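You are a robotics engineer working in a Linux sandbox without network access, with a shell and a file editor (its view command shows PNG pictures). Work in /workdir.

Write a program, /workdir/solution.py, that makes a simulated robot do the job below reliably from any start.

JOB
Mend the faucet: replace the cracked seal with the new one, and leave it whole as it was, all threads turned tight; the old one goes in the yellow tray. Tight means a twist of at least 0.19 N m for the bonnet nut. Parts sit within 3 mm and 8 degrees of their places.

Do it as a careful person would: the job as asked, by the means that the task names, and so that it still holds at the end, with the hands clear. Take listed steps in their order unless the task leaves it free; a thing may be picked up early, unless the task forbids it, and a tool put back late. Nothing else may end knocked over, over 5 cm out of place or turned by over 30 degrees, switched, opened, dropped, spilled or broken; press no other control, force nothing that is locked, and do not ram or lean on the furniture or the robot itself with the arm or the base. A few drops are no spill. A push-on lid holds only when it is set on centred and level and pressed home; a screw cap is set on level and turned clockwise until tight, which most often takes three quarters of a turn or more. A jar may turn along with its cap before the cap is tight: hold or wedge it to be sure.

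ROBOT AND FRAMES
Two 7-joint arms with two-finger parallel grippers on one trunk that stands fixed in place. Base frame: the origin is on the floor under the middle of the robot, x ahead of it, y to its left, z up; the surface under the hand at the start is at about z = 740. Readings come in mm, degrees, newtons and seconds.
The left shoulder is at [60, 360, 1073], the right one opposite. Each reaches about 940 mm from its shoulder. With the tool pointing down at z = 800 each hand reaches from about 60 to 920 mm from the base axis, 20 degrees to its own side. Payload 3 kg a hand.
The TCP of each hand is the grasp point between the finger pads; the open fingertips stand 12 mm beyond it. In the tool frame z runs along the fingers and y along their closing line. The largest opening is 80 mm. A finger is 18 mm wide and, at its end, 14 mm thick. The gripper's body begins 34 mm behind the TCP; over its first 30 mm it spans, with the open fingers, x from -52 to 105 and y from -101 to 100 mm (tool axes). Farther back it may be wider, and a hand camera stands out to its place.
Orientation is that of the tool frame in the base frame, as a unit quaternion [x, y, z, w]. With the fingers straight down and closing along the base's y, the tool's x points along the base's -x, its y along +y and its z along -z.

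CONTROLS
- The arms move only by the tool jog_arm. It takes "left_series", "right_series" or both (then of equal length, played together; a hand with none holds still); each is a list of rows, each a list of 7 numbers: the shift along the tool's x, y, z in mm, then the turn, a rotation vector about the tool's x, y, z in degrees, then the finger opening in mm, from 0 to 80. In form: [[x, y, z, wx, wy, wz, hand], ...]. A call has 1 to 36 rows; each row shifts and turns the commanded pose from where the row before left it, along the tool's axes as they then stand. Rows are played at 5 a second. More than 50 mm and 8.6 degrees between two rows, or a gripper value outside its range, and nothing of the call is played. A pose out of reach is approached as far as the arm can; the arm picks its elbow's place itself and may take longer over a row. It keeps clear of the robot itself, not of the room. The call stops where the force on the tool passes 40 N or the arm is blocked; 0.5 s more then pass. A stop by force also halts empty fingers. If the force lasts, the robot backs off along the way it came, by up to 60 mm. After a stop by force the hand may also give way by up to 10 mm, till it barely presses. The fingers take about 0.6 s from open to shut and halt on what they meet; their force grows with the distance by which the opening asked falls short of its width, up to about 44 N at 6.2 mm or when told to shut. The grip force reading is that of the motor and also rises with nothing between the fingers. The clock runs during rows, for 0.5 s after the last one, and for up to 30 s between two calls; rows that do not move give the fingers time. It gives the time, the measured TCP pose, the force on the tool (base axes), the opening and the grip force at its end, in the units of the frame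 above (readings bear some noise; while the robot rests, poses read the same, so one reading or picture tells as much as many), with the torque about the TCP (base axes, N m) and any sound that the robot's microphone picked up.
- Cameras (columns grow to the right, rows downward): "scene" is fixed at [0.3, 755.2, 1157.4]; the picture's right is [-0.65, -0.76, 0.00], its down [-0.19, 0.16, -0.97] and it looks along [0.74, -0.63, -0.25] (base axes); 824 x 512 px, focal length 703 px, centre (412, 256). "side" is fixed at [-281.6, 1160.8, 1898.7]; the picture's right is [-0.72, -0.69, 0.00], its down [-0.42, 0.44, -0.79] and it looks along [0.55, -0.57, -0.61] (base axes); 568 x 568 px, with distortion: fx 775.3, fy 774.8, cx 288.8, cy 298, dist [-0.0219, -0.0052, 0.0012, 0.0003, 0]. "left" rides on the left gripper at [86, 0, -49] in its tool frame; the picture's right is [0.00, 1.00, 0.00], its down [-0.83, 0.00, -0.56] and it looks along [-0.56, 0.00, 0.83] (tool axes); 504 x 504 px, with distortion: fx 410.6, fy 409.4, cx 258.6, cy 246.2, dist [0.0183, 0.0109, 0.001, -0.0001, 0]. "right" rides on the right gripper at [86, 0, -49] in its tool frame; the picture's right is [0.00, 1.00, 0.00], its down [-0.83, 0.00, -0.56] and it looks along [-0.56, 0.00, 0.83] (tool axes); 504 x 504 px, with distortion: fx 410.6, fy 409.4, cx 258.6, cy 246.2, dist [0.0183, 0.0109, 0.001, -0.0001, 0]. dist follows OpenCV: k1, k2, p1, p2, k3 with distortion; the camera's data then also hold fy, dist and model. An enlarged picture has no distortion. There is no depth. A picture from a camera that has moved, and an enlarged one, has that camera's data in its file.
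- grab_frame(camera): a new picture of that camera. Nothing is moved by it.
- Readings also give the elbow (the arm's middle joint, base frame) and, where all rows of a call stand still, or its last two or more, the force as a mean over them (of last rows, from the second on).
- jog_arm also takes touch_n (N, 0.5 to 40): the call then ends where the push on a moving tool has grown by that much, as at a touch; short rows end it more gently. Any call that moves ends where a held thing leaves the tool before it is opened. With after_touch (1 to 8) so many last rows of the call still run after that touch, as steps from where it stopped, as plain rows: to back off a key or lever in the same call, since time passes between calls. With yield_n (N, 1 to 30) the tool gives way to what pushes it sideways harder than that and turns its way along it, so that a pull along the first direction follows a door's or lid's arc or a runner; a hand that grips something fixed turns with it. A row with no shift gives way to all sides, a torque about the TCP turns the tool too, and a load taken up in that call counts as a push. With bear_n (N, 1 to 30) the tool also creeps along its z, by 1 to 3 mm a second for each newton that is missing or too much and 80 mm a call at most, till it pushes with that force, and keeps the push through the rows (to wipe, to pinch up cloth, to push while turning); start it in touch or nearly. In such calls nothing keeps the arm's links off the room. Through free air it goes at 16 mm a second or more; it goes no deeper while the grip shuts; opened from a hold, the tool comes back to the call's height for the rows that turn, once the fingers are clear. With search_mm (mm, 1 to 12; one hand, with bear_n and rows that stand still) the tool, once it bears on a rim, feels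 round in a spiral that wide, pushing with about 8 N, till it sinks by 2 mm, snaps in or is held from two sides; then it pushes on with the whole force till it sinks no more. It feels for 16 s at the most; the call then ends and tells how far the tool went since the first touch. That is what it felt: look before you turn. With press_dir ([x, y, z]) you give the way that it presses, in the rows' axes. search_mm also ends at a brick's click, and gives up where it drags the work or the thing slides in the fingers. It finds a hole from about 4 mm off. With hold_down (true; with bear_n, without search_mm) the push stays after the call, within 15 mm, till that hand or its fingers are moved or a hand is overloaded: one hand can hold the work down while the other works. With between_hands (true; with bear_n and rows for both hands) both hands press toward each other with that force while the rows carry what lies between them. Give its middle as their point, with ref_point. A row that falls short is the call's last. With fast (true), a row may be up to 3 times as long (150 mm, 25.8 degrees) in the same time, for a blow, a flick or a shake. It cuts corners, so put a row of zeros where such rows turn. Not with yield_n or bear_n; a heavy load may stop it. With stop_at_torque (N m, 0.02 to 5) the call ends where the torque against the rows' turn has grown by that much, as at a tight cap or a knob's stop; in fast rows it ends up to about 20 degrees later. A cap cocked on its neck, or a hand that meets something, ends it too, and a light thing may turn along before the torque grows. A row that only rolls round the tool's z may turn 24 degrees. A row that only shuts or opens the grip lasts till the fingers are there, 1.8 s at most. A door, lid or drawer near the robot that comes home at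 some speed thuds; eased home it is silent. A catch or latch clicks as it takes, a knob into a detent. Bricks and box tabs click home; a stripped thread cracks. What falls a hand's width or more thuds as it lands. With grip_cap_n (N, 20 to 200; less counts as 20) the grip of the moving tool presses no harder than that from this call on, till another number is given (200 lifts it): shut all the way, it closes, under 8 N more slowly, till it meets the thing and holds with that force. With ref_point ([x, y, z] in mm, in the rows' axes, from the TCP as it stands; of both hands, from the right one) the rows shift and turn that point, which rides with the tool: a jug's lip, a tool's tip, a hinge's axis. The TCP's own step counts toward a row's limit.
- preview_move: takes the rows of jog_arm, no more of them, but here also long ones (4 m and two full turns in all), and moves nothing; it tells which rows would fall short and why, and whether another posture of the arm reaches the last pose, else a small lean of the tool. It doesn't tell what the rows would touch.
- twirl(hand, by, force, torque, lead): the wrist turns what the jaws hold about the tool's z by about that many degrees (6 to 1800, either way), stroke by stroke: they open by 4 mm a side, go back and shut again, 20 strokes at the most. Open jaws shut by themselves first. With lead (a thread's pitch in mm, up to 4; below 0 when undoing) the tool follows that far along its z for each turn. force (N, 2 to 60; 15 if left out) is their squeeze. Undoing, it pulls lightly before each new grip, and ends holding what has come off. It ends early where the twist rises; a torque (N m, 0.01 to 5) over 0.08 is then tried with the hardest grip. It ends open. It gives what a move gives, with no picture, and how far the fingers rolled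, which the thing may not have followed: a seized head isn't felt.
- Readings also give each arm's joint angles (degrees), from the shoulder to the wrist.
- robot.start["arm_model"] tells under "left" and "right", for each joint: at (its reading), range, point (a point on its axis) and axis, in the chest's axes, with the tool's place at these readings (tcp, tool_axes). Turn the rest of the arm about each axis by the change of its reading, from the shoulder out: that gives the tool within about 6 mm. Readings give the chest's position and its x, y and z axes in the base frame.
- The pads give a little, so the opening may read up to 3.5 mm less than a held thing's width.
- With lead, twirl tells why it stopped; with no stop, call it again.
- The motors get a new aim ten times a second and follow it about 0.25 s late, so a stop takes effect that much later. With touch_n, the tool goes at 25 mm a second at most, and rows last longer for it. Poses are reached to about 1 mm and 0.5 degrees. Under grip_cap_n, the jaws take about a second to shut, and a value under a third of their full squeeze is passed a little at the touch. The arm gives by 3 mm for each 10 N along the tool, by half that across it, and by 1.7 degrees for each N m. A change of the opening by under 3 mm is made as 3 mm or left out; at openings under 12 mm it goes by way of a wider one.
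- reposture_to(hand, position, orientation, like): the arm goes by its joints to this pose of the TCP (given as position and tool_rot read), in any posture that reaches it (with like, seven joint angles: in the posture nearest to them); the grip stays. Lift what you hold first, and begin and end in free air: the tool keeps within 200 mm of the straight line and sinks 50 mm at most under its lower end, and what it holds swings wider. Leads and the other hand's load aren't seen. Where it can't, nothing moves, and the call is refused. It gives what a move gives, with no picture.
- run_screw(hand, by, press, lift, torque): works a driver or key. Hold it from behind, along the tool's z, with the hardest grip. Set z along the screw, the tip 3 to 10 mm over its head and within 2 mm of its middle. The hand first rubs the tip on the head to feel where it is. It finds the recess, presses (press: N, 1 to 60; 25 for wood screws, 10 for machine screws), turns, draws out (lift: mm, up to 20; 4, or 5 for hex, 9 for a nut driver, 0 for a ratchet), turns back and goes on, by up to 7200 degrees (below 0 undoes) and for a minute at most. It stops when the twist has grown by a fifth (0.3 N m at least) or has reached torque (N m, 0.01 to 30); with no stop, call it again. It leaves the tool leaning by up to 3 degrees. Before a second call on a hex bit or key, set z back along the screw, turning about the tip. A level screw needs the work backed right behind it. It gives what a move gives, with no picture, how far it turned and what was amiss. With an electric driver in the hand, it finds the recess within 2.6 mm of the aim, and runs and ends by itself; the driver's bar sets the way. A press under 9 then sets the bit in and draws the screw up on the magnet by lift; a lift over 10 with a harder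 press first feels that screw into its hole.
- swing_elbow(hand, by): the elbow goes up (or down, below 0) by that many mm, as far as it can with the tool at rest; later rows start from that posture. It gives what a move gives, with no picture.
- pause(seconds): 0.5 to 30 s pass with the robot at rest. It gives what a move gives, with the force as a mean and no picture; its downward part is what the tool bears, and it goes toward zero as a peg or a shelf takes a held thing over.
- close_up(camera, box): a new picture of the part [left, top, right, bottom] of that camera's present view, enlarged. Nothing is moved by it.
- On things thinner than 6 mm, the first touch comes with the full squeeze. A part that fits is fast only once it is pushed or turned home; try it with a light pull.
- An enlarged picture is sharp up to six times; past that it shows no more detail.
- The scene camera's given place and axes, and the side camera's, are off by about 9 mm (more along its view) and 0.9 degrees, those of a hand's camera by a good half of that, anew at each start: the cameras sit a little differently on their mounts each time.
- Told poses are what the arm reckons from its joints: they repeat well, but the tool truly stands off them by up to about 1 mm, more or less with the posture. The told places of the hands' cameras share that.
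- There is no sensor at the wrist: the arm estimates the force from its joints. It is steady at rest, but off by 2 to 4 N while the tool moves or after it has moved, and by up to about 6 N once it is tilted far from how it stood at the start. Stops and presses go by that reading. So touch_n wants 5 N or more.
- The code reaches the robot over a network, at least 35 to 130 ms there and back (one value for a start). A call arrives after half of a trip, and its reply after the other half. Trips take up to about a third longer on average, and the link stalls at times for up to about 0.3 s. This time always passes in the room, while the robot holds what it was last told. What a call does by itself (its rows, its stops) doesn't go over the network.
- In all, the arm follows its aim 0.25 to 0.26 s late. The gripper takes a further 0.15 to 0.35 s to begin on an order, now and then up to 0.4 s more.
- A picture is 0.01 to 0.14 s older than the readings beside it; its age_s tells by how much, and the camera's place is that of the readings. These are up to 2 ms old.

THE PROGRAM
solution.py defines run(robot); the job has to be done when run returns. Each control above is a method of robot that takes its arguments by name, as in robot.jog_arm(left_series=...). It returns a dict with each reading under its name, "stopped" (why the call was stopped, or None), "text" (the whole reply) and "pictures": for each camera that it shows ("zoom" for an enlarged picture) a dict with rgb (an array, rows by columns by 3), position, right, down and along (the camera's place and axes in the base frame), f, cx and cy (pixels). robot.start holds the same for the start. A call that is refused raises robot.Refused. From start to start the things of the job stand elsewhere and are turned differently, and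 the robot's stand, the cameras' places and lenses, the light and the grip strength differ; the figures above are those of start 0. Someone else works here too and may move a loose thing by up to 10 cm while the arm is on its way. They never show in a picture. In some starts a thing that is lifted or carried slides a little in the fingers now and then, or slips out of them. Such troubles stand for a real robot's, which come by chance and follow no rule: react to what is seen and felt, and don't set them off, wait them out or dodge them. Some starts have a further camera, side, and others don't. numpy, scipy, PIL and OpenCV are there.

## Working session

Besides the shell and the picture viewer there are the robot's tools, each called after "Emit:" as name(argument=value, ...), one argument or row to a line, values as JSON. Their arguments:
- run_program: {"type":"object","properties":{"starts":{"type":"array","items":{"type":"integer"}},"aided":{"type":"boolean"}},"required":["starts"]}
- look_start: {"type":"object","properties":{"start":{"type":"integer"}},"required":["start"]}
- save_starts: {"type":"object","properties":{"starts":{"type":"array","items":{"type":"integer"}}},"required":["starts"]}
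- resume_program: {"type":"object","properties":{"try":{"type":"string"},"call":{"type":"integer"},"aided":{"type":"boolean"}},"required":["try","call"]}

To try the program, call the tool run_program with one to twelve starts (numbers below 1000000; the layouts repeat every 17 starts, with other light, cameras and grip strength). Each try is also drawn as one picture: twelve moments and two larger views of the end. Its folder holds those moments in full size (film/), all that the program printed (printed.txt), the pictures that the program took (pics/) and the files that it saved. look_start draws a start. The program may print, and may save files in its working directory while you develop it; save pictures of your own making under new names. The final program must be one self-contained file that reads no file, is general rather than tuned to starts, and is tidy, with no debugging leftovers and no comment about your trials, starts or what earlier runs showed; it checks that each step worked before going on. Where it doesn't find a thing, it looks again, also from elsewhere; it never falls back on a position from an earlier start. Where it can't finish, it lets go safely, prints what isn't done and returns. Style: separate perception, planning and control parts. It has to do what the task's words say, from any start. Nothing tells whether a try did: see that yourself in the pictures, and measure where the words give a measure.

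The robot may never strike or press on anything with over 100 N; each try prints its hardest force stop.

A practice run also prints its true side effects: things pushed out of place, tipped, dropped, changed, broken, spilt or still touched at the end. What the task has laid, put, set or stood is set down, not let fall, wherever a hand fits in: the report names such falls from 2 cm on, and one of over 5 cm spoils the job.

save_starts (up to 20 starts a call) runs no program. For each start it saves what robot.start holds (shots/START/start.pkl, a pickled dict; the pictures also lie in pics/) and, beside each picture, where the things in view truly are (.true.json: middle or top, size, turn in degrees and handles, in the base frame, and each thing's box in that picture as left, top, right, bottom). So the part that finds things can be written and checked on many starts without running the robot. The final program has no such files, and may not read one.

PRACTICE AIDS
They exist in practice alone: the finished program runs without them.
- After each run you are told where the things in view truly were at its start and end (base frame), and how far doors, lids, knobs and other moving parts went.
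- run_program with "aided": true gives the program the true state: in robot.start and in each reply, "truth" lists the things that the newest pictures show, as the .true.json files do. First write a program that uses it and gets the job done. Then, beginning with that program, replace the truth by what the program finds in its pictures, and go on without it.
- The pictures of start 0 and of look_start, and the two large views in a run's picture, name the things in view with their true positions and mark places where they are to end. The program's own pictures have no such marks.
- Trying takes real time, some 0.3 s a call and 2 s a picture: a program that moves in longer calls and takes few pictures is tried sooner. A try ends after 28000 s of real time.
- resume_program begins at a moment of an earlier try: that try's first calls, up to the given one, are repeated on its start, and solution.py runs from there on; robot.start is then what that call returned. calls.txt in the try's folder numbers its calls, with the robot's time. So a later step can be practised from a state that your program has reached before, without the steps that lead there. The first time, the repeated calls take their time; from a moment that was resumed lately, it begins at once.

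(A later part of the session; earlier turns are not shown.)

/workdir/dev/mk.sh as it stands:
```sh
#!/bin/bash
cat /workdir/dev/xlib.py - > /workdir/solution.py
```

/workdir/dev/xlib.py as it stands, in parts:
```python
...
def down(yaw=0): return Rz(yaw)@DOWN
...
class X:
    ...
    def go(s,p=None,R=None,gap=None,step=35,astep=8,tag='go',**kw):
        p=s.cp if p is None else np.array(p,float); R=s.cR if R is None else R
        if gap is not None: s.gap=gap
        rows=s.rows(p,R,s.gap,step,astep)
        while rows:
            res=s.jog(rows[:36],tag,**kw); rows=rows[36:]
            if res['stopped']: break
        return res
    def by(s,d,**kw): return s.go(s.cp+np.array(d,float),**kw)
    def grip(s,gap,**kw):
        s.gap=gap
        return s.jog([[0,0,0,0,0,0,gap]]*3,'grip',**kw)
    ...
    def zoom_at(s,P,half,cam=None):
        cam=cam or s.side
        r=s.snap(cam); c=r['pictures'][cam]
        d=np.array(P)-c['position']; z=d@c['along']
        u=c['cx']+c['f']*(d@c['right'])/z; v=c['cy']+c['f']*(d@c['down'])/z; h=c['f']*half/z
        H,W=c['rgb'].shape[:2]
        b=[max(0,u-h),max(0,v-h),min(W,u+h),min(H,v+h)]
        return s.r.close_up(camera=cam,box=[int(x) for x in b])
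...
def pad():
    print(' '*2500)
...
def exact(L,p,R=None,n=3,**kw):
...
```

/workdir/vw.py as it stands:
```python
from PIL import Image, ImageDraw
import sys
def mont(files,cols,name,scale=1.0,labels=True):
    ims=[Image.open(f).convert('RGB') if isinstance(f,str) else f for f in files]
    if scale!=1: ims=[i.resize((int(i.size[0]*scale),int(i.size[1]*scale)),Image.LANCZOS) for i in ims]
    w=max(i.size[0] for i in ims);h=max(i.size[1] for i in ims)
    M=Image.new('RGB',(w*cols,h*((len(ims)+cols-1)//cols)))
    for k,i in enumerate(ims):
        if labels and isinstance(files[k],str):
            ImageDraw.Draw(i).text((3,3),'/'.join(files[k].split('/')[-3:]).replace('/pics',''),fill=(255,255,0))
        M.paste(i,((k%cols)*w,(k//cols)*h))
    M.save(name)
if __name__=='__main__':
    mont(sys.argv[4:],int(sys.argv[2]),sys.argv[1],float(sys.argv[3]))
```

```bash
cd /workdir; for d in $(ls -d runs/* | tail -4); do echo $d; grep -E "EVENT|FIT|NUT|heard|screw|Error" $d/printed.txt | cut -c1-260; done
```

```text
runs/012_start0
EVENT faucet handle 19.4 moved in hand [-0.2   0.71 -1.5  -0.   -4.  ] at [ 400.7 -101.1  754.7] gap 39.5 stopped in row 7 (left hand): the force on the tool changed by as much as was asked; the commanded pose now lies on the row's line, as far along as the to
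[go] t=33.3 p=[669.8  69.7 913. ] d=[-0.2 -0.3  0. ] e=[-90.     0.49   0.16] F=[0.5, -0.9, -1.4] T=[0.11, 0.09, -0.06] gap=55.4 gf=43.9 stop=None ['heard: pop']
EVENT bonnet nut 118.7 moved in hand [-1.61  0.94  1.1   0.    0.  ] at [ 399.8  288.5 1007.1] gap 47.6 None
EVENT bonnet nut 121.4 moved in hand [0.6  0.2  0.2  2.92 0.  ] at [399.6 289.9 809.3] gap 47.6 None
EVENT new seal 187.4 moved in hand [-0.31 -0.28  0.6   8.03  0.  ] at [670.   69.4 887.3] gap 29.4 stopped in row 5 (left hand): the force on the tool changed by as much as was asked; the commanded pose now lies on the row's line, as far along as the tool got
FIT new seal 17.799999999999955 {'name': 'new seal', 'centre': [670.0, 70.0, 876.0], 'size': [34.0, 34.0, 9.0], 'yaw': -81.0, 'tilt': 1, 'foot_top_z': [871.0, 881.0]}
FIT faucet cartridge 14.100000000000023 {'name': 'faucet cartridge', 'centre': [669.0, 70.0, 915.0], 'size': [35.0, 35.0, 69.0], 'yaw': -90.0, 'tilt': 1, 'foot_top_z': [880.0, 950.0]}
FIT bonnet nut 97.10000000000002 {'name': 'bonnet nut', 'centre': [671.0, 70.0, 975.0], 'size': [48.0, 48.0, 65.0], 'yaw': -56.0, 'tilt': 1, 'foot_top_z': [942.0, 1008.0]}
[grip] t=231.6 p=[ 669.7   70.1 1000.7] d=[-0.9 -0.2  0.6] e=[-89.84   0.16   0.32] F=[1.6, -1.0, -0.9] T=[0.14, 0.24, 0.03] gap=57.7 gf=0.1 stop=None ['heard: thud']
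[screw] t=243.4 p=[669.4  70.8 949.7] d=[ -1.2    0.5  -49.28] e=[135.33  -0.09   0.21] F=[0.3, -0.1, -0.8] T=[0.05, 0.1, -0.05] gap=0.0 gf=31.1 stop=None []
NUT {'name': 'bonnet nut', 'centre': [649.0, -151.0, 763.0], 'size': [48.0, 48.0, 65.0], 'yaw': -5.0, 'tilt': 90, 'foot_top_z': [729.0, 797.0]}
[screw] t=255.6 p=[670.3  69.8 922.9] d=[  0.3   -0.2  -25.58] e=[134.97   0.06   0.15] F=[0.5, -0.5, -0.8] T=[0.14, 0.16, -0.05] gap=0.0 gf=33.8 stop=None []
NUT {'name': 'bonnet nut', 'centre': [649.0, -151.0, 763.0], 'size': [48.0, 48.0, 65.0], 'yaw': -5.0, 'tilt': 90, 'foot_top_z': [729.0, 797.0]}
[screw] t=268.8 p=[669.7  70.  886.7] d=[ -0.3   -0.   -35.58] e=[134.87   0.21   0.09] F=[1.5, -0.5, -0.4] T=[0.05, 0.21, -0.09] gap=0.0 gf=32.4 stop=None []
NUT {'name': 'bonnet nut', 'centre': [649.0, -151.0, 763.0], 'size': [48.0, 48.0, 65.0], 'yaw': -5.0, 'tilt': 90, 'foot_top_z': [729.0, 797.0]}
[screw] t=282.3 p=[669.8  70.8 882.5] d=[-0.2   0.8  -3.08] e=[134.97   0.19   0.45] F=[-2.5, 2.1, 4.1] T=[0.14, 0.12, -0.02] gap=0.0 gf=34.5 stop=None []
NUT {'name': 'bonnet nut', 'centre': [649.0, -151.0, 763.0], 'size': [48.0, 48.0, 65.0], 'yaw': -5.0, 'tilt': 90, 'foot_top_z': [729.0, 797.0]}
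[screw] t=291.9 p=[664.5  73.9 880.6] d=[-5.5   3.89 -0.78] e=[35.52  1.51  0.96] F=[-1.8, 1.5, -0.6] T=[0.25, 0.36, -0.18] gap=4.7 gf=44.2 stop=stopped in row 2 (left hand): the force on the tool passed its limit at 47 N (the readings are from after the stop)
NUT {'name': 'bonnet nut', 'centre': [649.0, -151.0, 763.0], 'size': [48.0, 48.0, 65.0], 'yaw': -5.0, 'tilt': 90, 'foot_top_z': [729.0, 797.0]}
[go] t=323.4 p=[670.1  70.  904.5] d=[ 0.1  0.  10. ] e=[-89.68  -0.16  -0.32] F=[-7.5, 3.8, 16.6] T=[-0.01, 0.28, 0.05] gap=55.4 gf=44.4 stop=None ['heard: snap', 'stops so far: 1, the hardest at 47 N']
EVENT trim sleeve 323.4 moved in hand [ 0.34 -0.09 -1.5  -0.16  0.  ] at [670.1  70.  904.5] gap 55.4 None
FIT trim sleeve -0.5 {'name': 'trim sleeve', 'centre': [670.0, 70.0, 879.0], 'size': [56.0, 56.0, 81.0], 'yaw': -90.0, 'tilt': 0, 'foot_top_z': [838.0, 919.0]}
FIT faucet handle -1.8999999999999773 {'name': 'faucet handle', 'centre': [670.0, 106.0, 937.0], 'size': [112.0, 40.0, 35.0], 'yaw': -91.0, 'tilt': 0, 'foot_top_z': [919.0, 954.0]}
runs/012_start2
EVENT faucet handle 20.3 moved in hand [-0.9   0.1  -3.05 -0.16 -4.  ] at [ 399.5 -100.3  754.6] gap 39.5 stopped in row 7 (left hand): the force on the tool changed by as much as was asked; the commanded pose now lies on the row's line, as far along as the to
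[go] t=37.5 p=[ 719.5  120.5 1011.1] d=[-0.5  0.5 -0.9] e=[-90.08  -0.08  -0.08] F=[0.7, 0.0, -2.3] T=[-0.19, 0.04, 0.0] gap=55.9 gf=31.1 stop=None ['heard: pop']
EVENT bonnet nut 119.0 moved in hand [ 3.09 -0.43 -0.49 -0.22  0.  ] at [ 720.   119.4 1005.9] gap 47.6 None
EVENT bonnet nut 126.5 moved in hand [-1.66 -0.38 -0.61  0.32 -1.  ] at [400.4 290.1 799.3] gap 47.6 stopped in row 7 (left hand): the force on the tool changed by as much as was asked; the commanded pose now lies on the row's line, as far along as the tool go
FIT new seal 14.200000000000045 {'name': 'new seal', 'centre': [720.0, 121.0, 875.0], 'size': [34.0, 34.0, 9.0], 'yaw': 90.0, 'tilt': 0, 'foot_top_z': [871.0, 880.0]}
FIT faucet cartridge 0.39999999999997726 {'name': 'faucet cartridge', 'centre': [720.0, 120.0, 900.0], 'size': [35.0, 35.0, 69.0], 'yaw': -90.0, 'tilt': 0, 'foot_top_z': [865.0, 934.0]}
EVENT bonnet nut 232.8 moved in hand [ 1.49  0.32 -0.4   0.    0.  ] at [ 721.1  120.5 1009.5] gap 47.6 None
FIT bonnet nut 6.7000000000000455 {'name': 'bonnet nut', 'centre': [720.0, 120.0, 883.0], 'size': [48.0, 48.0, 65.0], 'yaw': -54.0, 'tilt': 0, 'foot_top_z': [850.0, 915.0]}
[screw] t=251.1 p=[719.6 119.1 908.7] d=[-0.2   0.7   0.12] e=[134.61  -0.15   0.06] F=[-2.9, -0.1, 2.5] T=[0.16, 0.07, 0.16] gap=47.1 gf=31.2 stop=None []
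NUT {'name': 'bonnet nut', 'centre': [720.0, 120.0, 881.0], 'size': [48.0, 48.0, 65.0], 'yaw': 34.0, 'tilt': 0, 'foot_top_z': [849.0, 914.0]}
[screw] t=265.7 p=[718.9 119.7 905.1] d=[-1.1  -0.3  -2.48] e=[135.33   0.09  -0.21] F=[-6.0, -2.6, 4.1] T=[0.16, 0.03, 0.07] gap=46.8 gf=30.8 stop=None []
NUT {'name': 'bonnet nut', 'centre': [720.0, 120.0, 880.0], 'size': [48.0, 48.0, 65.0], 'yaw': 123.0, 'tilt': 0, 'foot_top_z': [848.0, 913.0]}
[screw] t=279.8 p=[718.2 120.3 901.6] d=[-1.8   0.3  -2.38] e=[134.97   0.19  -0.17] F=[-10.0, 0.5, 3.0] T=[-0.1, -0.12, 0.1] gap=46.8 gf=31.5 stop=None []
NUT {'name': 'bonnet nut', 'centre': [720.0, 120.0, 879.0], 'size': [48.0, 48.0, 65.0], 'yaw': -147.0, 'tilt': 0, 'foot_top_z': [847.0, 912.0]}
[screw] t=290.5 p=[719.7 114.7 900.4] d=[-0.3  -5.3   0.02] e=[-89.19  -0.24  -0.24] F=[-0.7, 0.2, -0.6] T=[0.06, 0.03, 0.25] gap=46.3 gf=31.0 stop=stopped in row 10 (left hand): the torque grew by the amount asked; the commanded pose is now the measured one [
NUT {'name': 'bonnet nut', 'centre': [720.0, 120.0, 879.0], 'size': [48.0, 48.0, 65.0], 'yaw': 76.0, 'tilt': 0, 'foot_top_z': [846.0, 911.0]}
[go] t=322.1 p=[719.8 119.1 905.2] d=[-0.2 -0.9 10.7] e=[-89.68   0.49  -0.16] F=[-3.8, 0.9, 16.0] T=[0.01, 0.18, 0.25] gap=55.4 gf=31.4 stop=None ['heard: snap']
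FIT trim sleeve 0.20000000000004547 {'name': 'trim sleeve', 'centre': [720.0, 120.0, 879.0], 'size': [56.0, 56.0, 81.0], 'yaw': -90.0, 'tilt': 0, 'foot_top_z': [838.0, 920.0]}
[grip] t=328.5 p=[729.  119.1 907.1] d=[ 9.  -0.9 12.6] e=[-89.35  -0.    -0.32] F=[28.3, -5.6, -3.8] T=[-0.09, 0.01, 0.22] gap=74.9 gf=0.1 stop=None ['heard: pop']
EVENT faucet handle 342.5 moved in hand [  0.68   0.93 159.8    0.     0.  ] at [ 400.9 -100.8  965.9] gap 54.1 None
EVENT faucet handle 346.9 moved in hand [-205.42 -287.88   24.26   -0.02    0.  ] at [700.  107.  971.7] gap 55.1 stopped in row 12 (left hand): the force on the tool passed its limit at 43 N (the readings are from after the stop); the commanded pose is now th
EVENT faucet handle 348.1 moved in hand [-3.03  2.11  1.47  0.33  0.  ] at [700.3 107.5 971.8] gap 55.1 stopped in row 1 (left hand): the force on the tool passed its limit at 42 N (the readings are from after the stop); the commanded pose is now the measured 
EVENT faucet handle 350.9 moved in hand [-0.27 -0.24 -1.53  0.08  0.  ] at [699.4 108.  971.5] gap 55.1 stopped in row 5 (left hand): the force on the tool changed by as much as was asked; the commanded pose now lies on the row's line, as far along as the tool
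FIT faucet handle 35.5 {'name': 'faucet handle', 'centre': [412.0, -31.0, 757.0], 'size': [112.0, 40.0, 35.0], 'yaw': -99.0, 'tilt': 0, 'foot_top_z': [740.0, 775.0]}
[grip] t=352.6 p=[699.8 107.5 971.5] d=[ 0.4 -0.5  0. ] e=[-90.31   3.4   -0.64] F=[0.5, 0.5, -1.3] T=[-0.14, 0.04, 0.23] gap=80.1 gf=0.0 stop=None ['heard: thud, thud', 'stops so far: 4, the hardest at 43 N']
runs/012_start3
EVENT faucet handle 20.9 moved in hand [ 0.   -0.01 -3.65 -0.   -4.  ] at [ 399.1 -100.1  753.9] gap 39.7 stopped in row 8 (left hand): the force on the tool changed by as much as was asked; the commanded pose now lies on the row's line, as far along as the to
[go] t=34.0 p=[669.8  70.6 912.5] d=[-0.2  0.6 -0.5] e=[-90.    -0.16  -0.16] F=[1.1, 0.4, -1.4] T=[-0.15, 0.19, 0.01] gap=55.7 gf=28.2 stop=None ['heard: pop']
EVENT bonnet nut 116.8 moved in hand [-1.67  0.37 -0.7  -0.42  0.  ] at [ 670.1   71.  1006.1] gap 47.8 None
EVENT new seal 183.3 moved in hand [-1.5  -0.79 -0.3   0.11  0.  ] at [669.7  69.8 891.9] gap 30.7 None
FIT new seal 14.700000000000045 {'name': 'new seal', 'centre': [670.0, 69.0, 875.0], 'size': [34.0, 34.0, 9.0], 'yaw': -90.0, 'tilt': 0, 'foot_top_z': [871.0, 880.0]}
FIT faucet cartridge 0.0 {'name': 'faucet cartridge', 'centre': [670.0, 69.0, 900.0], 'size': [35.0, 35.0, 69.0], 'yaw': -90.0, 'tilt': 0, 'foot_top_z': [865.0, 934.0]}
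EVENT bonnet nut 225.9 moved in hand [-1.42 -0.68 -0.8   0.08  0.  ] at [670.3  70.5 999.7] gap 47.8 None
FIT bonnet nut 5.899999999999977 {'name': 'bonnet nut', 'centre': [670.0, 70.0, 883.0], 'size': [48.0, 48.0, 65.0], 'yaw': -59.0, 'tilt': 0, 'foot_top_z': [850.0, 915.0]}
[screw] t=243.2 p=[669.9  70.3 907.7] d=[ 0.    0.5  -0.08] e=[134.97   0.11   0.04] F=[0.0, 3.4, 0.9] T=[-0.21, 0.13, 0.17] gap=46.4 gf=28.0 stop=None []
NUT {'name': 'bonnet nut', 'centre': [670.0, 70.0, 881.0], 'size': [48.0, 48.0, 65.0], 'yaw': 31.0, 'tilt': 0, 'foot_top_z': [849.0, 914.0]}
[screw] t=254.9 p=[669.6  71.1 904.9] d=[-0.4   1.1  -0.48] e=[-72.91   0.02   0.16] F=[-0.4, 0.1, 0.5] T=[-0.02, 0.01, -0.05] gap=46.4 gf=28.1 stop=stopped in row 9 (left hand): the torque grew by the amount asked; the commanded pose is now the measured one [
NUT {'name': 'bonnet nut', 'centre': [670.0, 70.0, 881.0], 'size': [48.0, 48.0, 65.0], 'yaw': -88.0, 'tilt': 0, 'foot_top_z': [848.0, 913.0]}
FIT trim sleeve 1.7000000000000455 {'name': 'trim sleeve', 'centre': [670.0, 70.0, 881.0], 'size': [56.0, 56.0, 81.0], 'yaw': -90.0, 'tilt': 0, 'foot_top_z': [840.0, 922.0]}
FIT faucet handle -0.2999999999999545 {'name': 'faucet handle', 'centre': [671.0, 106.0, 939.0], 'size': [112.0, 40.0, 35.0], 'yaw': -91.0, 'tilt': 0, 'foot_top_z': [921.0, 957.0]}
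runs/012_start4
[go] t=35.1 p=[ 669.8   19.8 1011.4] d=[-0.2 -0.2 -0.6] e=[-89.92   0.08   0.4 ] F=[0.2, -2.4, -2.8] T=[0.19, 0.15, 0.0] gap=55.6 gf=34.4 stop=None ['heard: pop']
FIT new seal 14.899999999999977 {'name': 'new seal', 'centre': [670.0, 21.0, 875.0], 'size': [34.0, 34.0, 9.0], 'yaw': 89.0, 'tilt': 1, 'foot_top_z': [870.0, 879.0]}
FIT faucet cartridge -0.20000000000004547 {'name': 'faucet cartridge', 'centre': [670.0, 20.0, 900.0], 'size': [35.0, 35.0, 69.0], 'yaw': -90.0, 'tilt': 0, 'foot_top_z': [865.0, 934.0]}
FIT bonnet nut 6.0 {'name': 'bonnet nut', 'centre': [670.0, 20.0, 883.0], 'size': [48.0, 48.0, 65.0], 'yaw': -55.0, 'tilt': 0, 'foot_top_z': [850.0, 915.0]}
[screw] t=252.1 p=[670.   19.  908.3] d=[0.3  0.3  0.42] e=[135.33   0.04  -0.11] F=[0.9, -0.9, 3.8] T=[0.17, 0.19, 0.07] gap=46.8 gf=33.9 stop=None []
NUT {'name': 'bonnet nut', 'centre': [670.0, 20.0, 881.0], 'size': [48.0, 48.0, 65.0], 'yaw': 35.0, 'tilt': 0, 'foot_top_z': [849.0, 914.0]}
[screw] t=264.2 p=[669.1  19.7 902.7] d=[-0.9  -0.3  -2.08] e=[135.44  -0.15   0.06] F=[-3.1, -1.1, 2.1] T=[0.34, -0.16, 0.14] gap=47.0 gf=33.7 stop=None []
NUT {'name': 'bonnet nut', 'centre': [670.0, 20.0, 880.0], 'size': [48.0, 48.0, 65.0], 'yaw': 124.0, 'tilt': 0, 'foot_top_z': [848.0, 913.0]}
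[screw] t=277.5 p=[668.5  20.1 899.3] d=[-1.5   0.1  -2.28] e=[135.33  -0.04   0.11] F=[-9.1, 2.4, 3.2] T=[0.15, -0.52, 0.1] gap=46.8 gf=33.9 stop=None []
NUT {'name': 'bonnet nut', 'centre': [670.0, 20.0, 879.0], 'size': [48.0, 48.0, 65.0], 'yaw': -146.0, 'tilt': 0, 'foot_top_z': [847.0, 912.0]}
[screw] t=287.8 p=[670.8  16.2 899.1] d=[ 0.8  -3.8   0.92] e=[-68.08   0.06  -0.09] F=[3.1, -0.4, 2.4] T=[0.05, 0.14, 0.12] gap=46.4 gf=33.8 stop=stopped in row 9 (left hand): the torque grew by the amount asked; the commanded pose is now the measured one []
NUT {'name': 'bonnet nut', 'centre': [670.0, 20.0, 879.0], 'size': [48.0, 48.0, 65.0], 'yaw': 97.0, 'tilt': 0, 'foot_top_z': [846.0, 911.0]}
FIT trim sleeve 0.7000000000000455 {'name': 'trim sleeve', 'centre': [670.0, 20.0, 880.0], 'size': [56.0, 56.0, 81.0], 'yaw': -90.0, 'tilt': 0, 'foot_top_z': [839.0, 920.0]}
FIT faucet handle -0.5 {'name': 'faucet handle', 'centre': [670.0, 56.0, 938.0], 'size': [112.0, 40.0, 35.0], 'yaw': -89.0, 'tilt': 1, 'foot_top_z': [920.0, 956.0]}
```

```bash
cd /workdir; grep -n "t=3[0-3][0-9]\.[0-9]" runs/012_start2/printed.txt | cut -c1-200; ls runs/012_start2/film runs/012_start2/pics | grep png | tr '\n' ' '; python3 vw.py v/a.png 3 0.8 $(ls runs/012_start2/pics/*left.png | tail -3) $(ls runs/012_start2/film/*.png | tail -3)
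```

```text
184:[go] t=301.2 p=[399.2 158.9 806.4] d=[-0.8 -0.1 -0.6] e=[-90.     0.24  -0.08] F=[0.0, 0.4, 0.9] T=[-0.14, -0.02, 0.26] gap=80.1 gf=0.1 stop=None []
185:[grip] t=303.4 p=[399.1 158.8 806.9] d=[-0.9 -0.2 -0.1] e=[-90.     0.08  -0.08] F=[0.1, 0.1, 0.1] T=[-0.01, -0.05, 0.08] gap=55.4 gf=31.0 stop=None []
186:[go] t=304.8 p=[399.4 158.8 815.5] d=[-0.6 -0.2  0.5] e=[-90.     0.08  -0.08] F=[-0.2, 0.6, -1.7] T=[-0.1, -0.06, -0.04] gap=55.4 gf=30.8 stop=None []
187:[go] t=308.1 p=[ 399.9  158.2 1013.1] d=[-0.1 -0.8  1.1] e=[-90.16   0.16  -0.16] F=[-0.4, 0.1, -0.2] T=[-0.01, -0.07, 0.07] gap=55.4 gf=31.6 stop=None []
188:[go] t=309.0 p=[ 399.5  158.4 1016.7] d=[-0.5 -0.6  0.7] e=[-90.16   0.08  -0.24] F=[-0.7, 0.4, -0.2] T=[-0.12, 0.04, 0.0] gap=55.4 gf=31.4 stop=None []
189:[go] t=311.6 p=[ 719.7  118.8 1016.5] d=[-0.3 -1.2  0.5] e=[-90.16  -0.     0.16] F=[-0.2, -0.3, -1.4] T=[-0.14, -0.02, 0.09] gap=55.4 gf=31.0 stop=None []
190:[go] t=312.4 p=[ 720.1  119.9 1006.3] d=[ 0.1 -0.1  0.3] e=[-90.16  -0.08   0.24] F=[0.4, -0.5, -0.7] T=[0.01, -0.05, 0.16] gap=55.4 gf=30.8 stop=None []
191:[fix] t=313.2 p=[ 719.1  119.2 1006.1] d=[-0.8 -0.9  0.4] e=[-89.68   0.4   -0.08] F=[1.3, -0.6, 0.0] T=[0.1, -0.06, 0.1] gap=55.4 gf=30.2 stop=None []
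194:[go] t=321.1 p=[719.9 118.9 906.1] d=[-0.1  -1.1   5.73] e=[-89.68   0.4   -0.08] F=[-0.1, 0.0, 7.0] T=[-0.01, 0.15, 0.15] gap=55.4 gf=30.6 stop=None []
195:[go] t=322.1 p=[719.8 119.1 905.2] d=[-0.2 -0.9 10.7] e=[-89.68   0.49  -0.16] F=[-3.8, 0.9, 16.0] T=[0.01, 0.18, 0.25] gap=55.4 gf=31.4 stop=None ['heard: snap']
197:[grip] t=328.5 p=[729.  119.1 907.1] d=[ 9.  -0.9 12.6] e=[-89.35  -0.    -0.32] F=[28.3, -5.6, -3.8] T=[-0.09, 0.01, 0.22] gap=74.9 gf=0.1 stop=None ['heard: pop']
198:[go] t=329.9 p=[ 719.5  119.8 1000.8] d=[-0.5 -0.2  0.8] e=[-89.84  -0.    -0.32] F=[-0.1, -0.1, -1.3] T=[0.0, -0.05, 0.03] gap=79.6 gf=0.1 stop=None []
199:[go] t=332.9 p=[ 399.2 -101.2 1002.1] d=[-0.8 -1.2  2.1] e=[-89.84  -0.    -0.16] F=[-0.2, -1.7, -1.5] T=[0.18, 0.01, 0.11] gap=79.6 gf=0.1 stop=None []
200:[go] t=334.7 p=[ 399.  -101.4  802.9] d=[-1.  -1.4  2.9] e=[-89.84   0.08  -0.24] F=[-0.3, -0.8, 0.1] T=[0.0, -0.04, 0.22] gap=79.6 gf=0.5 stop=None []
201:[fix] t=335.5 p=[ 400.5 -100.2  800. ] d=[-0.51 -1.61  2.89] e=[-89.84   0.08  -0.24] F=[-0.2, -0.1, 0.9] T=[-0.1, -0.05, 0.16] gap=79.6 gf=0.1 stop=None []
204:[go] t=336.5 p=[ 400.8 -100.9  798. ] d=[ 0.8 -0.9 43. ] e=[-89.84   0.16  -0.32] F=[-0.1, -0.8, 0.2] T=[0.13, 0.1, 0.12] gap=79.6 gf=0.0 stop=stopped in row 2 (left hand): the force on the tool p
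205:[grip] t=338.3 p=[ 400.9 -101.   799.3] d=[ 0.1 -0.1  1.3] e=[-89.84   0.32  -0.16] F=[-0.6, -0.2, 2.3] T=[0.11, -0.18, 0.16] gap=54.1 gf=30.9 stop=None ['stops so far: 1, the hardest at 40 N']
206:[go] t=339.7 p=[ 400.7 -100.8  806.1] d=[-0.1  0.1  0.1] e=[-89.92   0.4   -0.24] F=[0.2, -0.4, -1.0] T=[0.01, -0.09, 0.07] gap=54.1 gf=31.0 stop=None ['stops so far: 1, the hardest at 40 N']
00_0s.png 01_18s.png 02_42s.png 03_60s.png 04_87s.png 05_103s.png 06_134s.png 07_164s.png 08_210s.png 09_247s.png 10_312s.png 11_354s.png 000_left.png 000_right.png 000_scene.png 000_side.png 006_left.png 024_left.png 042_left.png 090_left.png 106_left.png 122_left.png 132_left.png 140_left.png 150_left.png 158_left.png 168_left.png 198_left.png 208_left.png 217_left.png 227_left.png 231_left.png 
```

View /workdir/v/a.png

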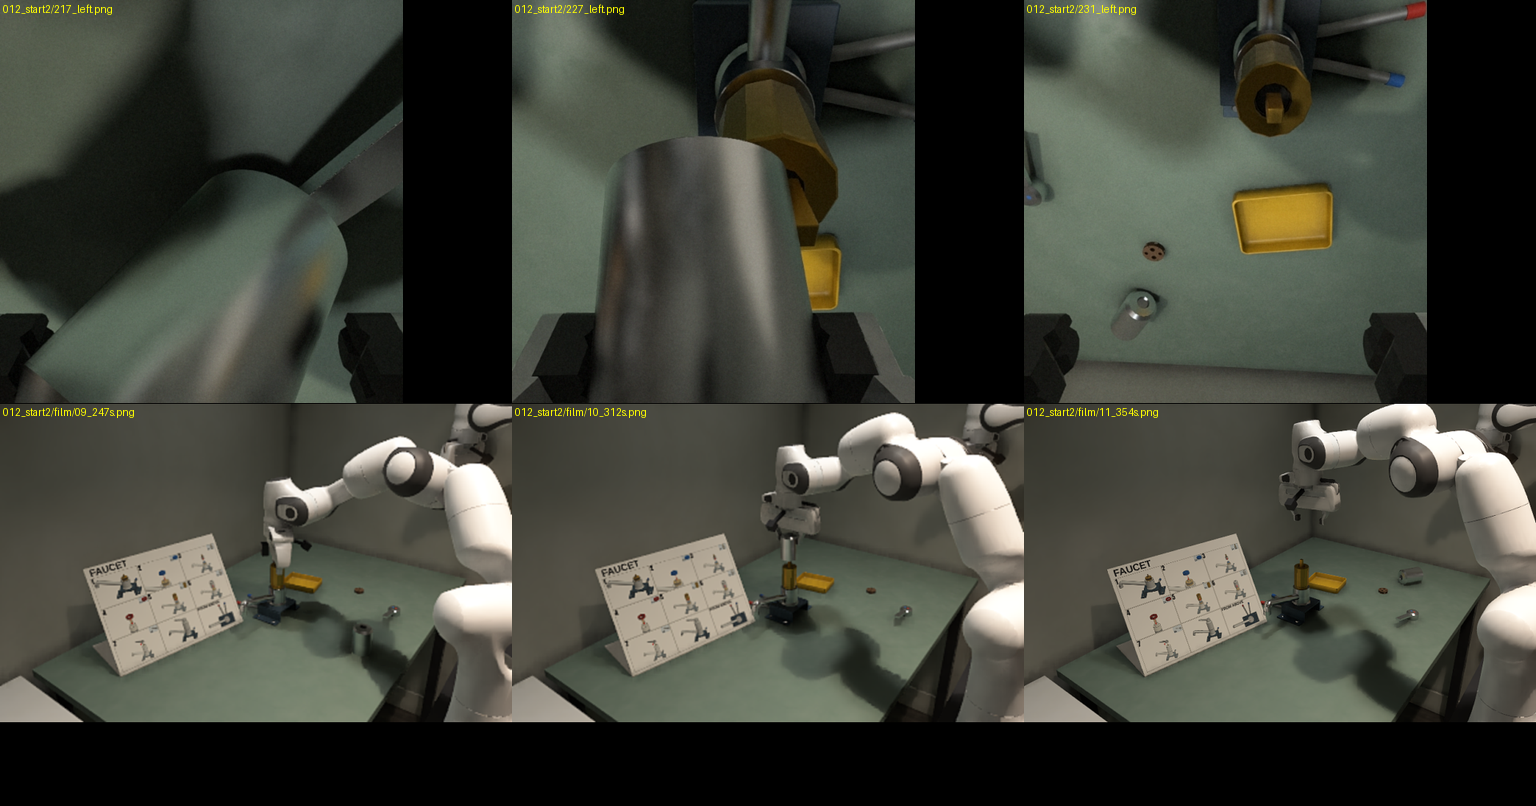

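```bash
cd /workdir; grep -n "t=1[5-9][0-9]\.[0-9]" runs/012_start4/printed.txt | cut -c1-190 | head -30; awk '$2>160 && $2<180' runs/012_start4/calls.txt
```

```text
86:[go] t=151.8 p=[669.3  20.7 999.4] d=[-0.7  0.7 -0.6] e=[-90.     0.08   0.24] F=[1.2, -0.4, -0.4] T=[0.02, 0.22, 0.01] gap=55.0 gf=0.0 stop=None []
87:[go] t=153.2 p=[669.6  20.3 914.4] d=[-0.4  0.3 -0.6] e=[-90.    -0.08   0.24] F=[1.2, -1.2, -1.2] T=[0.18, 0.2, -0.08] gap=55.0 gf=0.1 stop=None []
88:[fix] t=154.0 p=[669.4  20.4 915.6] d=[-1.   0.7 -0. ] e=[-90.     0.24  -0.08] F=[0.4, -0.1, -0.3] T=[0.03, 0.1, 0.03] gap=55.0 gf=0.0 stop=None []
89:[go] t=155.4 p=[669.1  20.2 870.3] d=[-0.9  0.2  0.3] e=[-90.     0.24  -0.08] F=[1.2, -1.9, -1.0] T=[0.2, 0.16, 0.11] gap=55.0 gf=0.1 stop=None []
90:[grip] t=157.9 p=[669.1  20.3 870.2] d=[-0.9  0.3  0.2] e=[-90.     0.24  -0.08] F=[1.2, -2.0, -1.3] T=[0.2, 0.14, 0.11] gap=33.6 gf=20.2 stop=None []
91:[go] t=159.3 p=[669.6  19.6 878.8] d=[-0.4 -0.4  0.8] e=[-90.     0.24  -0.08] F=[0.9, -2.1, -1.7] T=[0.19, 0.18, 0.07] gap=33.6 gf=20.1 stop=None []
92:[go] t=160.3 p=[669.5  19.5 900.1] d=[-0.5 -0.5  0.1] e=[-90.     0.24  -0.08] F=[0.5, -1.3, 0.5] T=[0.16, 0.24, 0.01] gap=33.6 gf=20.4 stop=None []
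93:[go] t=162.3 p=[ 559.5 -179.9  900.9] d=[-0.5  0.1  0.9] e=[-89.92   0.16  -0.  ] F=[2.8, -0.1, -3.0] T=[0.03, 0.39, 0.08] gap=33.6 gf=20.3 stop=None []
94:[go] t=163.8 p=[ 559.5 -181.1  763.4] d=[-0.5 -1.1  1.4] e=[-90.     0.16  -0.16] F=[1.1, -1.0, -2.4] T=[0.04, 0.05, 0.06] gap=33.6 gf=20.2 stop=None []
95:[go] t=165.7 p=[ 559.7 -180.9  754.2] d=[-0.3 -0.9  6.2] e=[-90.     0.24  -0.08] F=[0.8, -0.4, -0.5] T=[0.07, 0.18, 0.13] gap=33.6 gf=20.3 stop=stopped in row 6 (left hand): the force on
96:[grip] t=167.5 p=[ 559.4 -180.7  754. ] d=[-0.3  0.2 -0.2] e=[-90.     0.24  -0.08] F=[1.3, -0.9, -1.1] T=[0.14, 0.18, 0.01] gap=80.0 gf=0.1 stop=None []
97:[go] t=168.5 p=[ 559.1 -179.9  813.8] d=[-0.6  1.  -0.4] e=[-90.     0.24  -0.08] F=[0.5, -0.1, -1.7] T=[0.02, 0.02, -0.05] gap=80.0 gf=0.0 stop=None []
98:[go] t=170.3 p=[ 558.9 -180.   999.8] d=[-0.8  0.9 -0.2] e=[-90.     0.24  -0.08] F=[2.3, -1.1, 0.7] T=[0.12, 0.26, 0.03] gap=80.0 gf=0.1 stop=None []
99:[go] t=172.6 p=[552.2  73.4 999.1] d=[-0.8  1.4 -0.9] e=[-63.34  -0.11  -0.47] F=[-0.5, 1.7, -2.3] T=[-0.12, -0.03, -0.01] gap=55.2 gf=0.0 stop=None []
100:[go] t=174.4 p=[552.6  72.6 797.3] d=[-0.4  0.6 -1.2] e=[-63.44   0.02  -0.26] F=[-0.5, -1.7, 0.2] T=[0.27, -0.05, -0.04] gap=55.2 gf=0.0 stop=None []
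101:[fix] t=175.2 p=[553.1  71.7 799. ] d=[-0.3  0.3 -0.7] e=[-62.52  -0.47   0.12] F=[-1.5, 0.1, -2.0] T=[0.01, -0.18, 0.15] gap=55.2 gf=0.0 stop=None []
102:[go] t=176.6 p=[553.4  71.4 754.4] d=[ 0.4 -0.6  0.9] e=[-62.52  -0.47   0.12] F=[0.5, 0.4, -0.6] T=[-0.08, 0.09, 0.01] gap=55.2 gf=0.1 stop=None []
103:[grip] t=178.6 p=[553.3  71.5 754.3] d=[ 0.3 -0.5  0.8] e=[-62.52  -0.47   0.12] F=[0.0, 0.6, -0.9] T=[-0.11, 0.02, 0.05] gap=30.4 gf=21.2 stop=None []
104:[go] t=180.0 p=[553.1  71.5 761.8] d=[ 0.1 -0.5  0.3] e=[-62.52  -0.47   0.12] F=[-0.8, 0.2, -1.3] T=[0.08, -0.12, 0.07] gap=30.4 gf=21.3 stop=None []
105:[go] t=182.6 p=[552.9  71.6 899.9] d=[-0.1 -0.4 -0.1] e=[-62.52  -0.47   0.12] F=[0.2, -1.5, -2.6] T=[0.21, -0.01, 0.01] gap=30.4 gf=20.8 stop=None []
106:[go] t=183.4 p=[553.1  71.6 901.8] d=[ 0.1 -0.4 -0.2] e=[-62.52  -0.47   0.12] F=[2.0, 0.5, -0.8] T=[0.02, 0.15, -0.03] gap=30.4 gf=21.5 stop=None []
107:[go] t=184.8 p=[670.5  20.8 902.9] d=[0.5 0.8 0.9] e=[-89.84  -0.32   0.32] F=[0.9, 0.0, -1.3] T=[-0.14, 0.1, 0.08] gap=30.4 gf=21.8 stop=None []
108:[go] t=185.7 p=[670.3  20.7 892.2] d=[0.3 0.7 0.2] e=[-89.59  -0.24   0.08] F=[1.2, 0.1, -0.2] T=[-0.03, 0.16, 0.11] gap=30.4 gf=21.5 stop=None []
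109:[fix] t=186.5 p=[669.8  19.7 892.2] d=[0.11 0.4  0.4 ] e=[-90.16   0.16  -0.16] F=[1.8, -1.7, -0.5] T=[0.11, 0.26, 0.06] gap=30.4 gf=21.9 stop=None []
112:[go] t=188.3 p=[669.5  19.9 884.4] d=[-0.5 -0.1 19.7] e=[-90.     0.08  -0.08] F=[-0.5, -1.7, -1.4] T=[0.18, 0.0, 0.14] gap=32.6 gf=22.4 stop=stopped in row 5 (left hand): the force on t
114:[grip] t=189.7 p=[669.6  19.9 884.3] d=[ 0.1  0.  -0.1] e=[-90.     0.08  -0.08] F=[-0.4, -1.8, -1.3] T=[0.19, -0.01, 0.15] gap=54.8 gf=0.0 stop=None []
115:[go] t=191.2 p=[ 670.    20.1 1000.1] d=[0.5 0.2 0.1] e=[-90.     0.08  -0.08] F=[-0.5, 0.3, -1.3] T=[0.03, 0.05, -0.03] gap=54.8 gf=0.0 stop=None []
116:[go] t=194.1 p=[ 401.3   27.9 1000.5] d=[ 1.3 -1.1  0.5] e=[-90.     0.     0.16] F=[1.0, -0.5, 0.4] T=[0.03, 0.14, 0.05] gap=54.8 gf=0.0 stop=None []
117:[go] t=195.9 p=[401.3  28.4 823.4] d=[ 1.3 -0.6  0.4] e=[-90.     0.08   0.24] F=[1.6, -1.3, -2.4] T=[0.06, 0.18, 0.04] gap=54.8 gf=0.0 stop=None []
118:[fix] t=197.5 p=[399.3  29.4 823.7] d=[ 0.6 -0.2  1.1] e=[-90.     0.     0.16] F=[0.4, -0.8, -2.3] T=[0.06, 0.02, 0.14] gap=54.8 gf=0.1 stop=None []
88 160.3 s jog_arm
89 162.3 s jog_arm
90 163.8 s jog_arm
91 165.7 s jog_arm
92 167.5 s jog_arm
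93 168.5 s jog_arm
94 170.3 s jog_arm
95 172.6 s jog_arm
96 174.4 s jog_arm
97 175.2 s jog_arm
98 175.3 s grab_frame
99 176.6 s jog_arm
100 178.6 s jog_arm
```

```bash
cd /workdir; cat >> dev/xlib.py <<'EOF'
def tr(res,name):
    return [(t['centre'],t['yaw'],t['tilt'],t['foot_top_z']) for t in res.get('truth',[]) if t['name']==name]
EOF
dev/mk.sh <<'EOF'
def run(robot):
    L=X(robot,'left',55)
    L.cR=down(-63); 
    L.go([553,72,753.5],step=10)
    for g in (45,34,45,33,45,32,45,31,45,32.5):
        L.grip(g,grip_cap_n=200)
        if g<40: L.zoom_at([553,72,748],25)
    L.by([0,0,10],step=3)
    L.go([553,72,900]); L.go([670,20,900],down(-90))
    exact(L,[670,20,890],down(-90),n=2)
    L.zoom_at([670,20,880],30)
    for off in ([0,0,0],[1,0,0],[0,1,0],[0,0,4],[1.6,0,0],[0,1.6,0],[0,0,8],[2.2,0,0]):
        print('OFF',off)
        exact(L,[670+off[0],20+off[1],888],down(-90+off[2]),n=1)
        r=L.go([670+off[0],20+off[1],866],step=1,touch_n=5)
        print(tr(r,'new seal'))
        r=L.go([670+off[0],20+off[1],890],step=3)
        print(tr(r,'new seal'))
    L.zoom_at([670,20,880],30)
    pad()
EOF
```

```text
(no output)
```

Emit:
resume_program(
  try="012_start4",
  call=98,
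  aided=true,
)

```text
start 4: the program ran to its end; ended at 238 s after 59 calls; force stops 0; side effects: mx seal is still touched; picture: runs/013_start4/film.png
truly, at the start (base frame, mm): new seal middle [553.0, 72.0, 744.0], turned 117.0 degrees; faucet handle middle [670.0, 57.0, 936.0], turned -90.0 degrees; trim sleeve middle [670.0, 20.0, 879.0], turned -90.0 degrees; scrap top [704.0, -174.0, 744.0], turned -71.0 degrees; faucet leaflet middle [756.0, 363.0, 873.0], turned -92.0 degrees; yellow tray middle [704.0, -174.0, 752.0], turned -71.0 degrees
truly, at the end (base frame, mm): new seal middle [673.0, 20.0, 881.0], turned 89.0 degrees; faucet cartridge middle [400.0, 29.0, 774.0], turned -90.0 degrees; pressure ring middle [400.0, 29.0, 775.0], turned -90.0 degrees; faucet handle middle [402.0, -65.0, 757.0], turned -90.0 degrees; bonnet nut middle [402.0, 292.0, 773.0], turned -55.0 degrees; trim sleeve middle [400.0, 161.0, 780.0], turned -90.0 degrees; cracked seal middle [560.0, -181.0, 744.0], turned -90.0 degrees; scrap top [704.0, -174.0, 744.0], turned -71.0 degrees; yellow tray middle [704.0, -174.0, 752.0], turned -71.0 degrees; faucet leaflet middle [756.0, 363.0, 873.0], turned -92.0 degrees
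```

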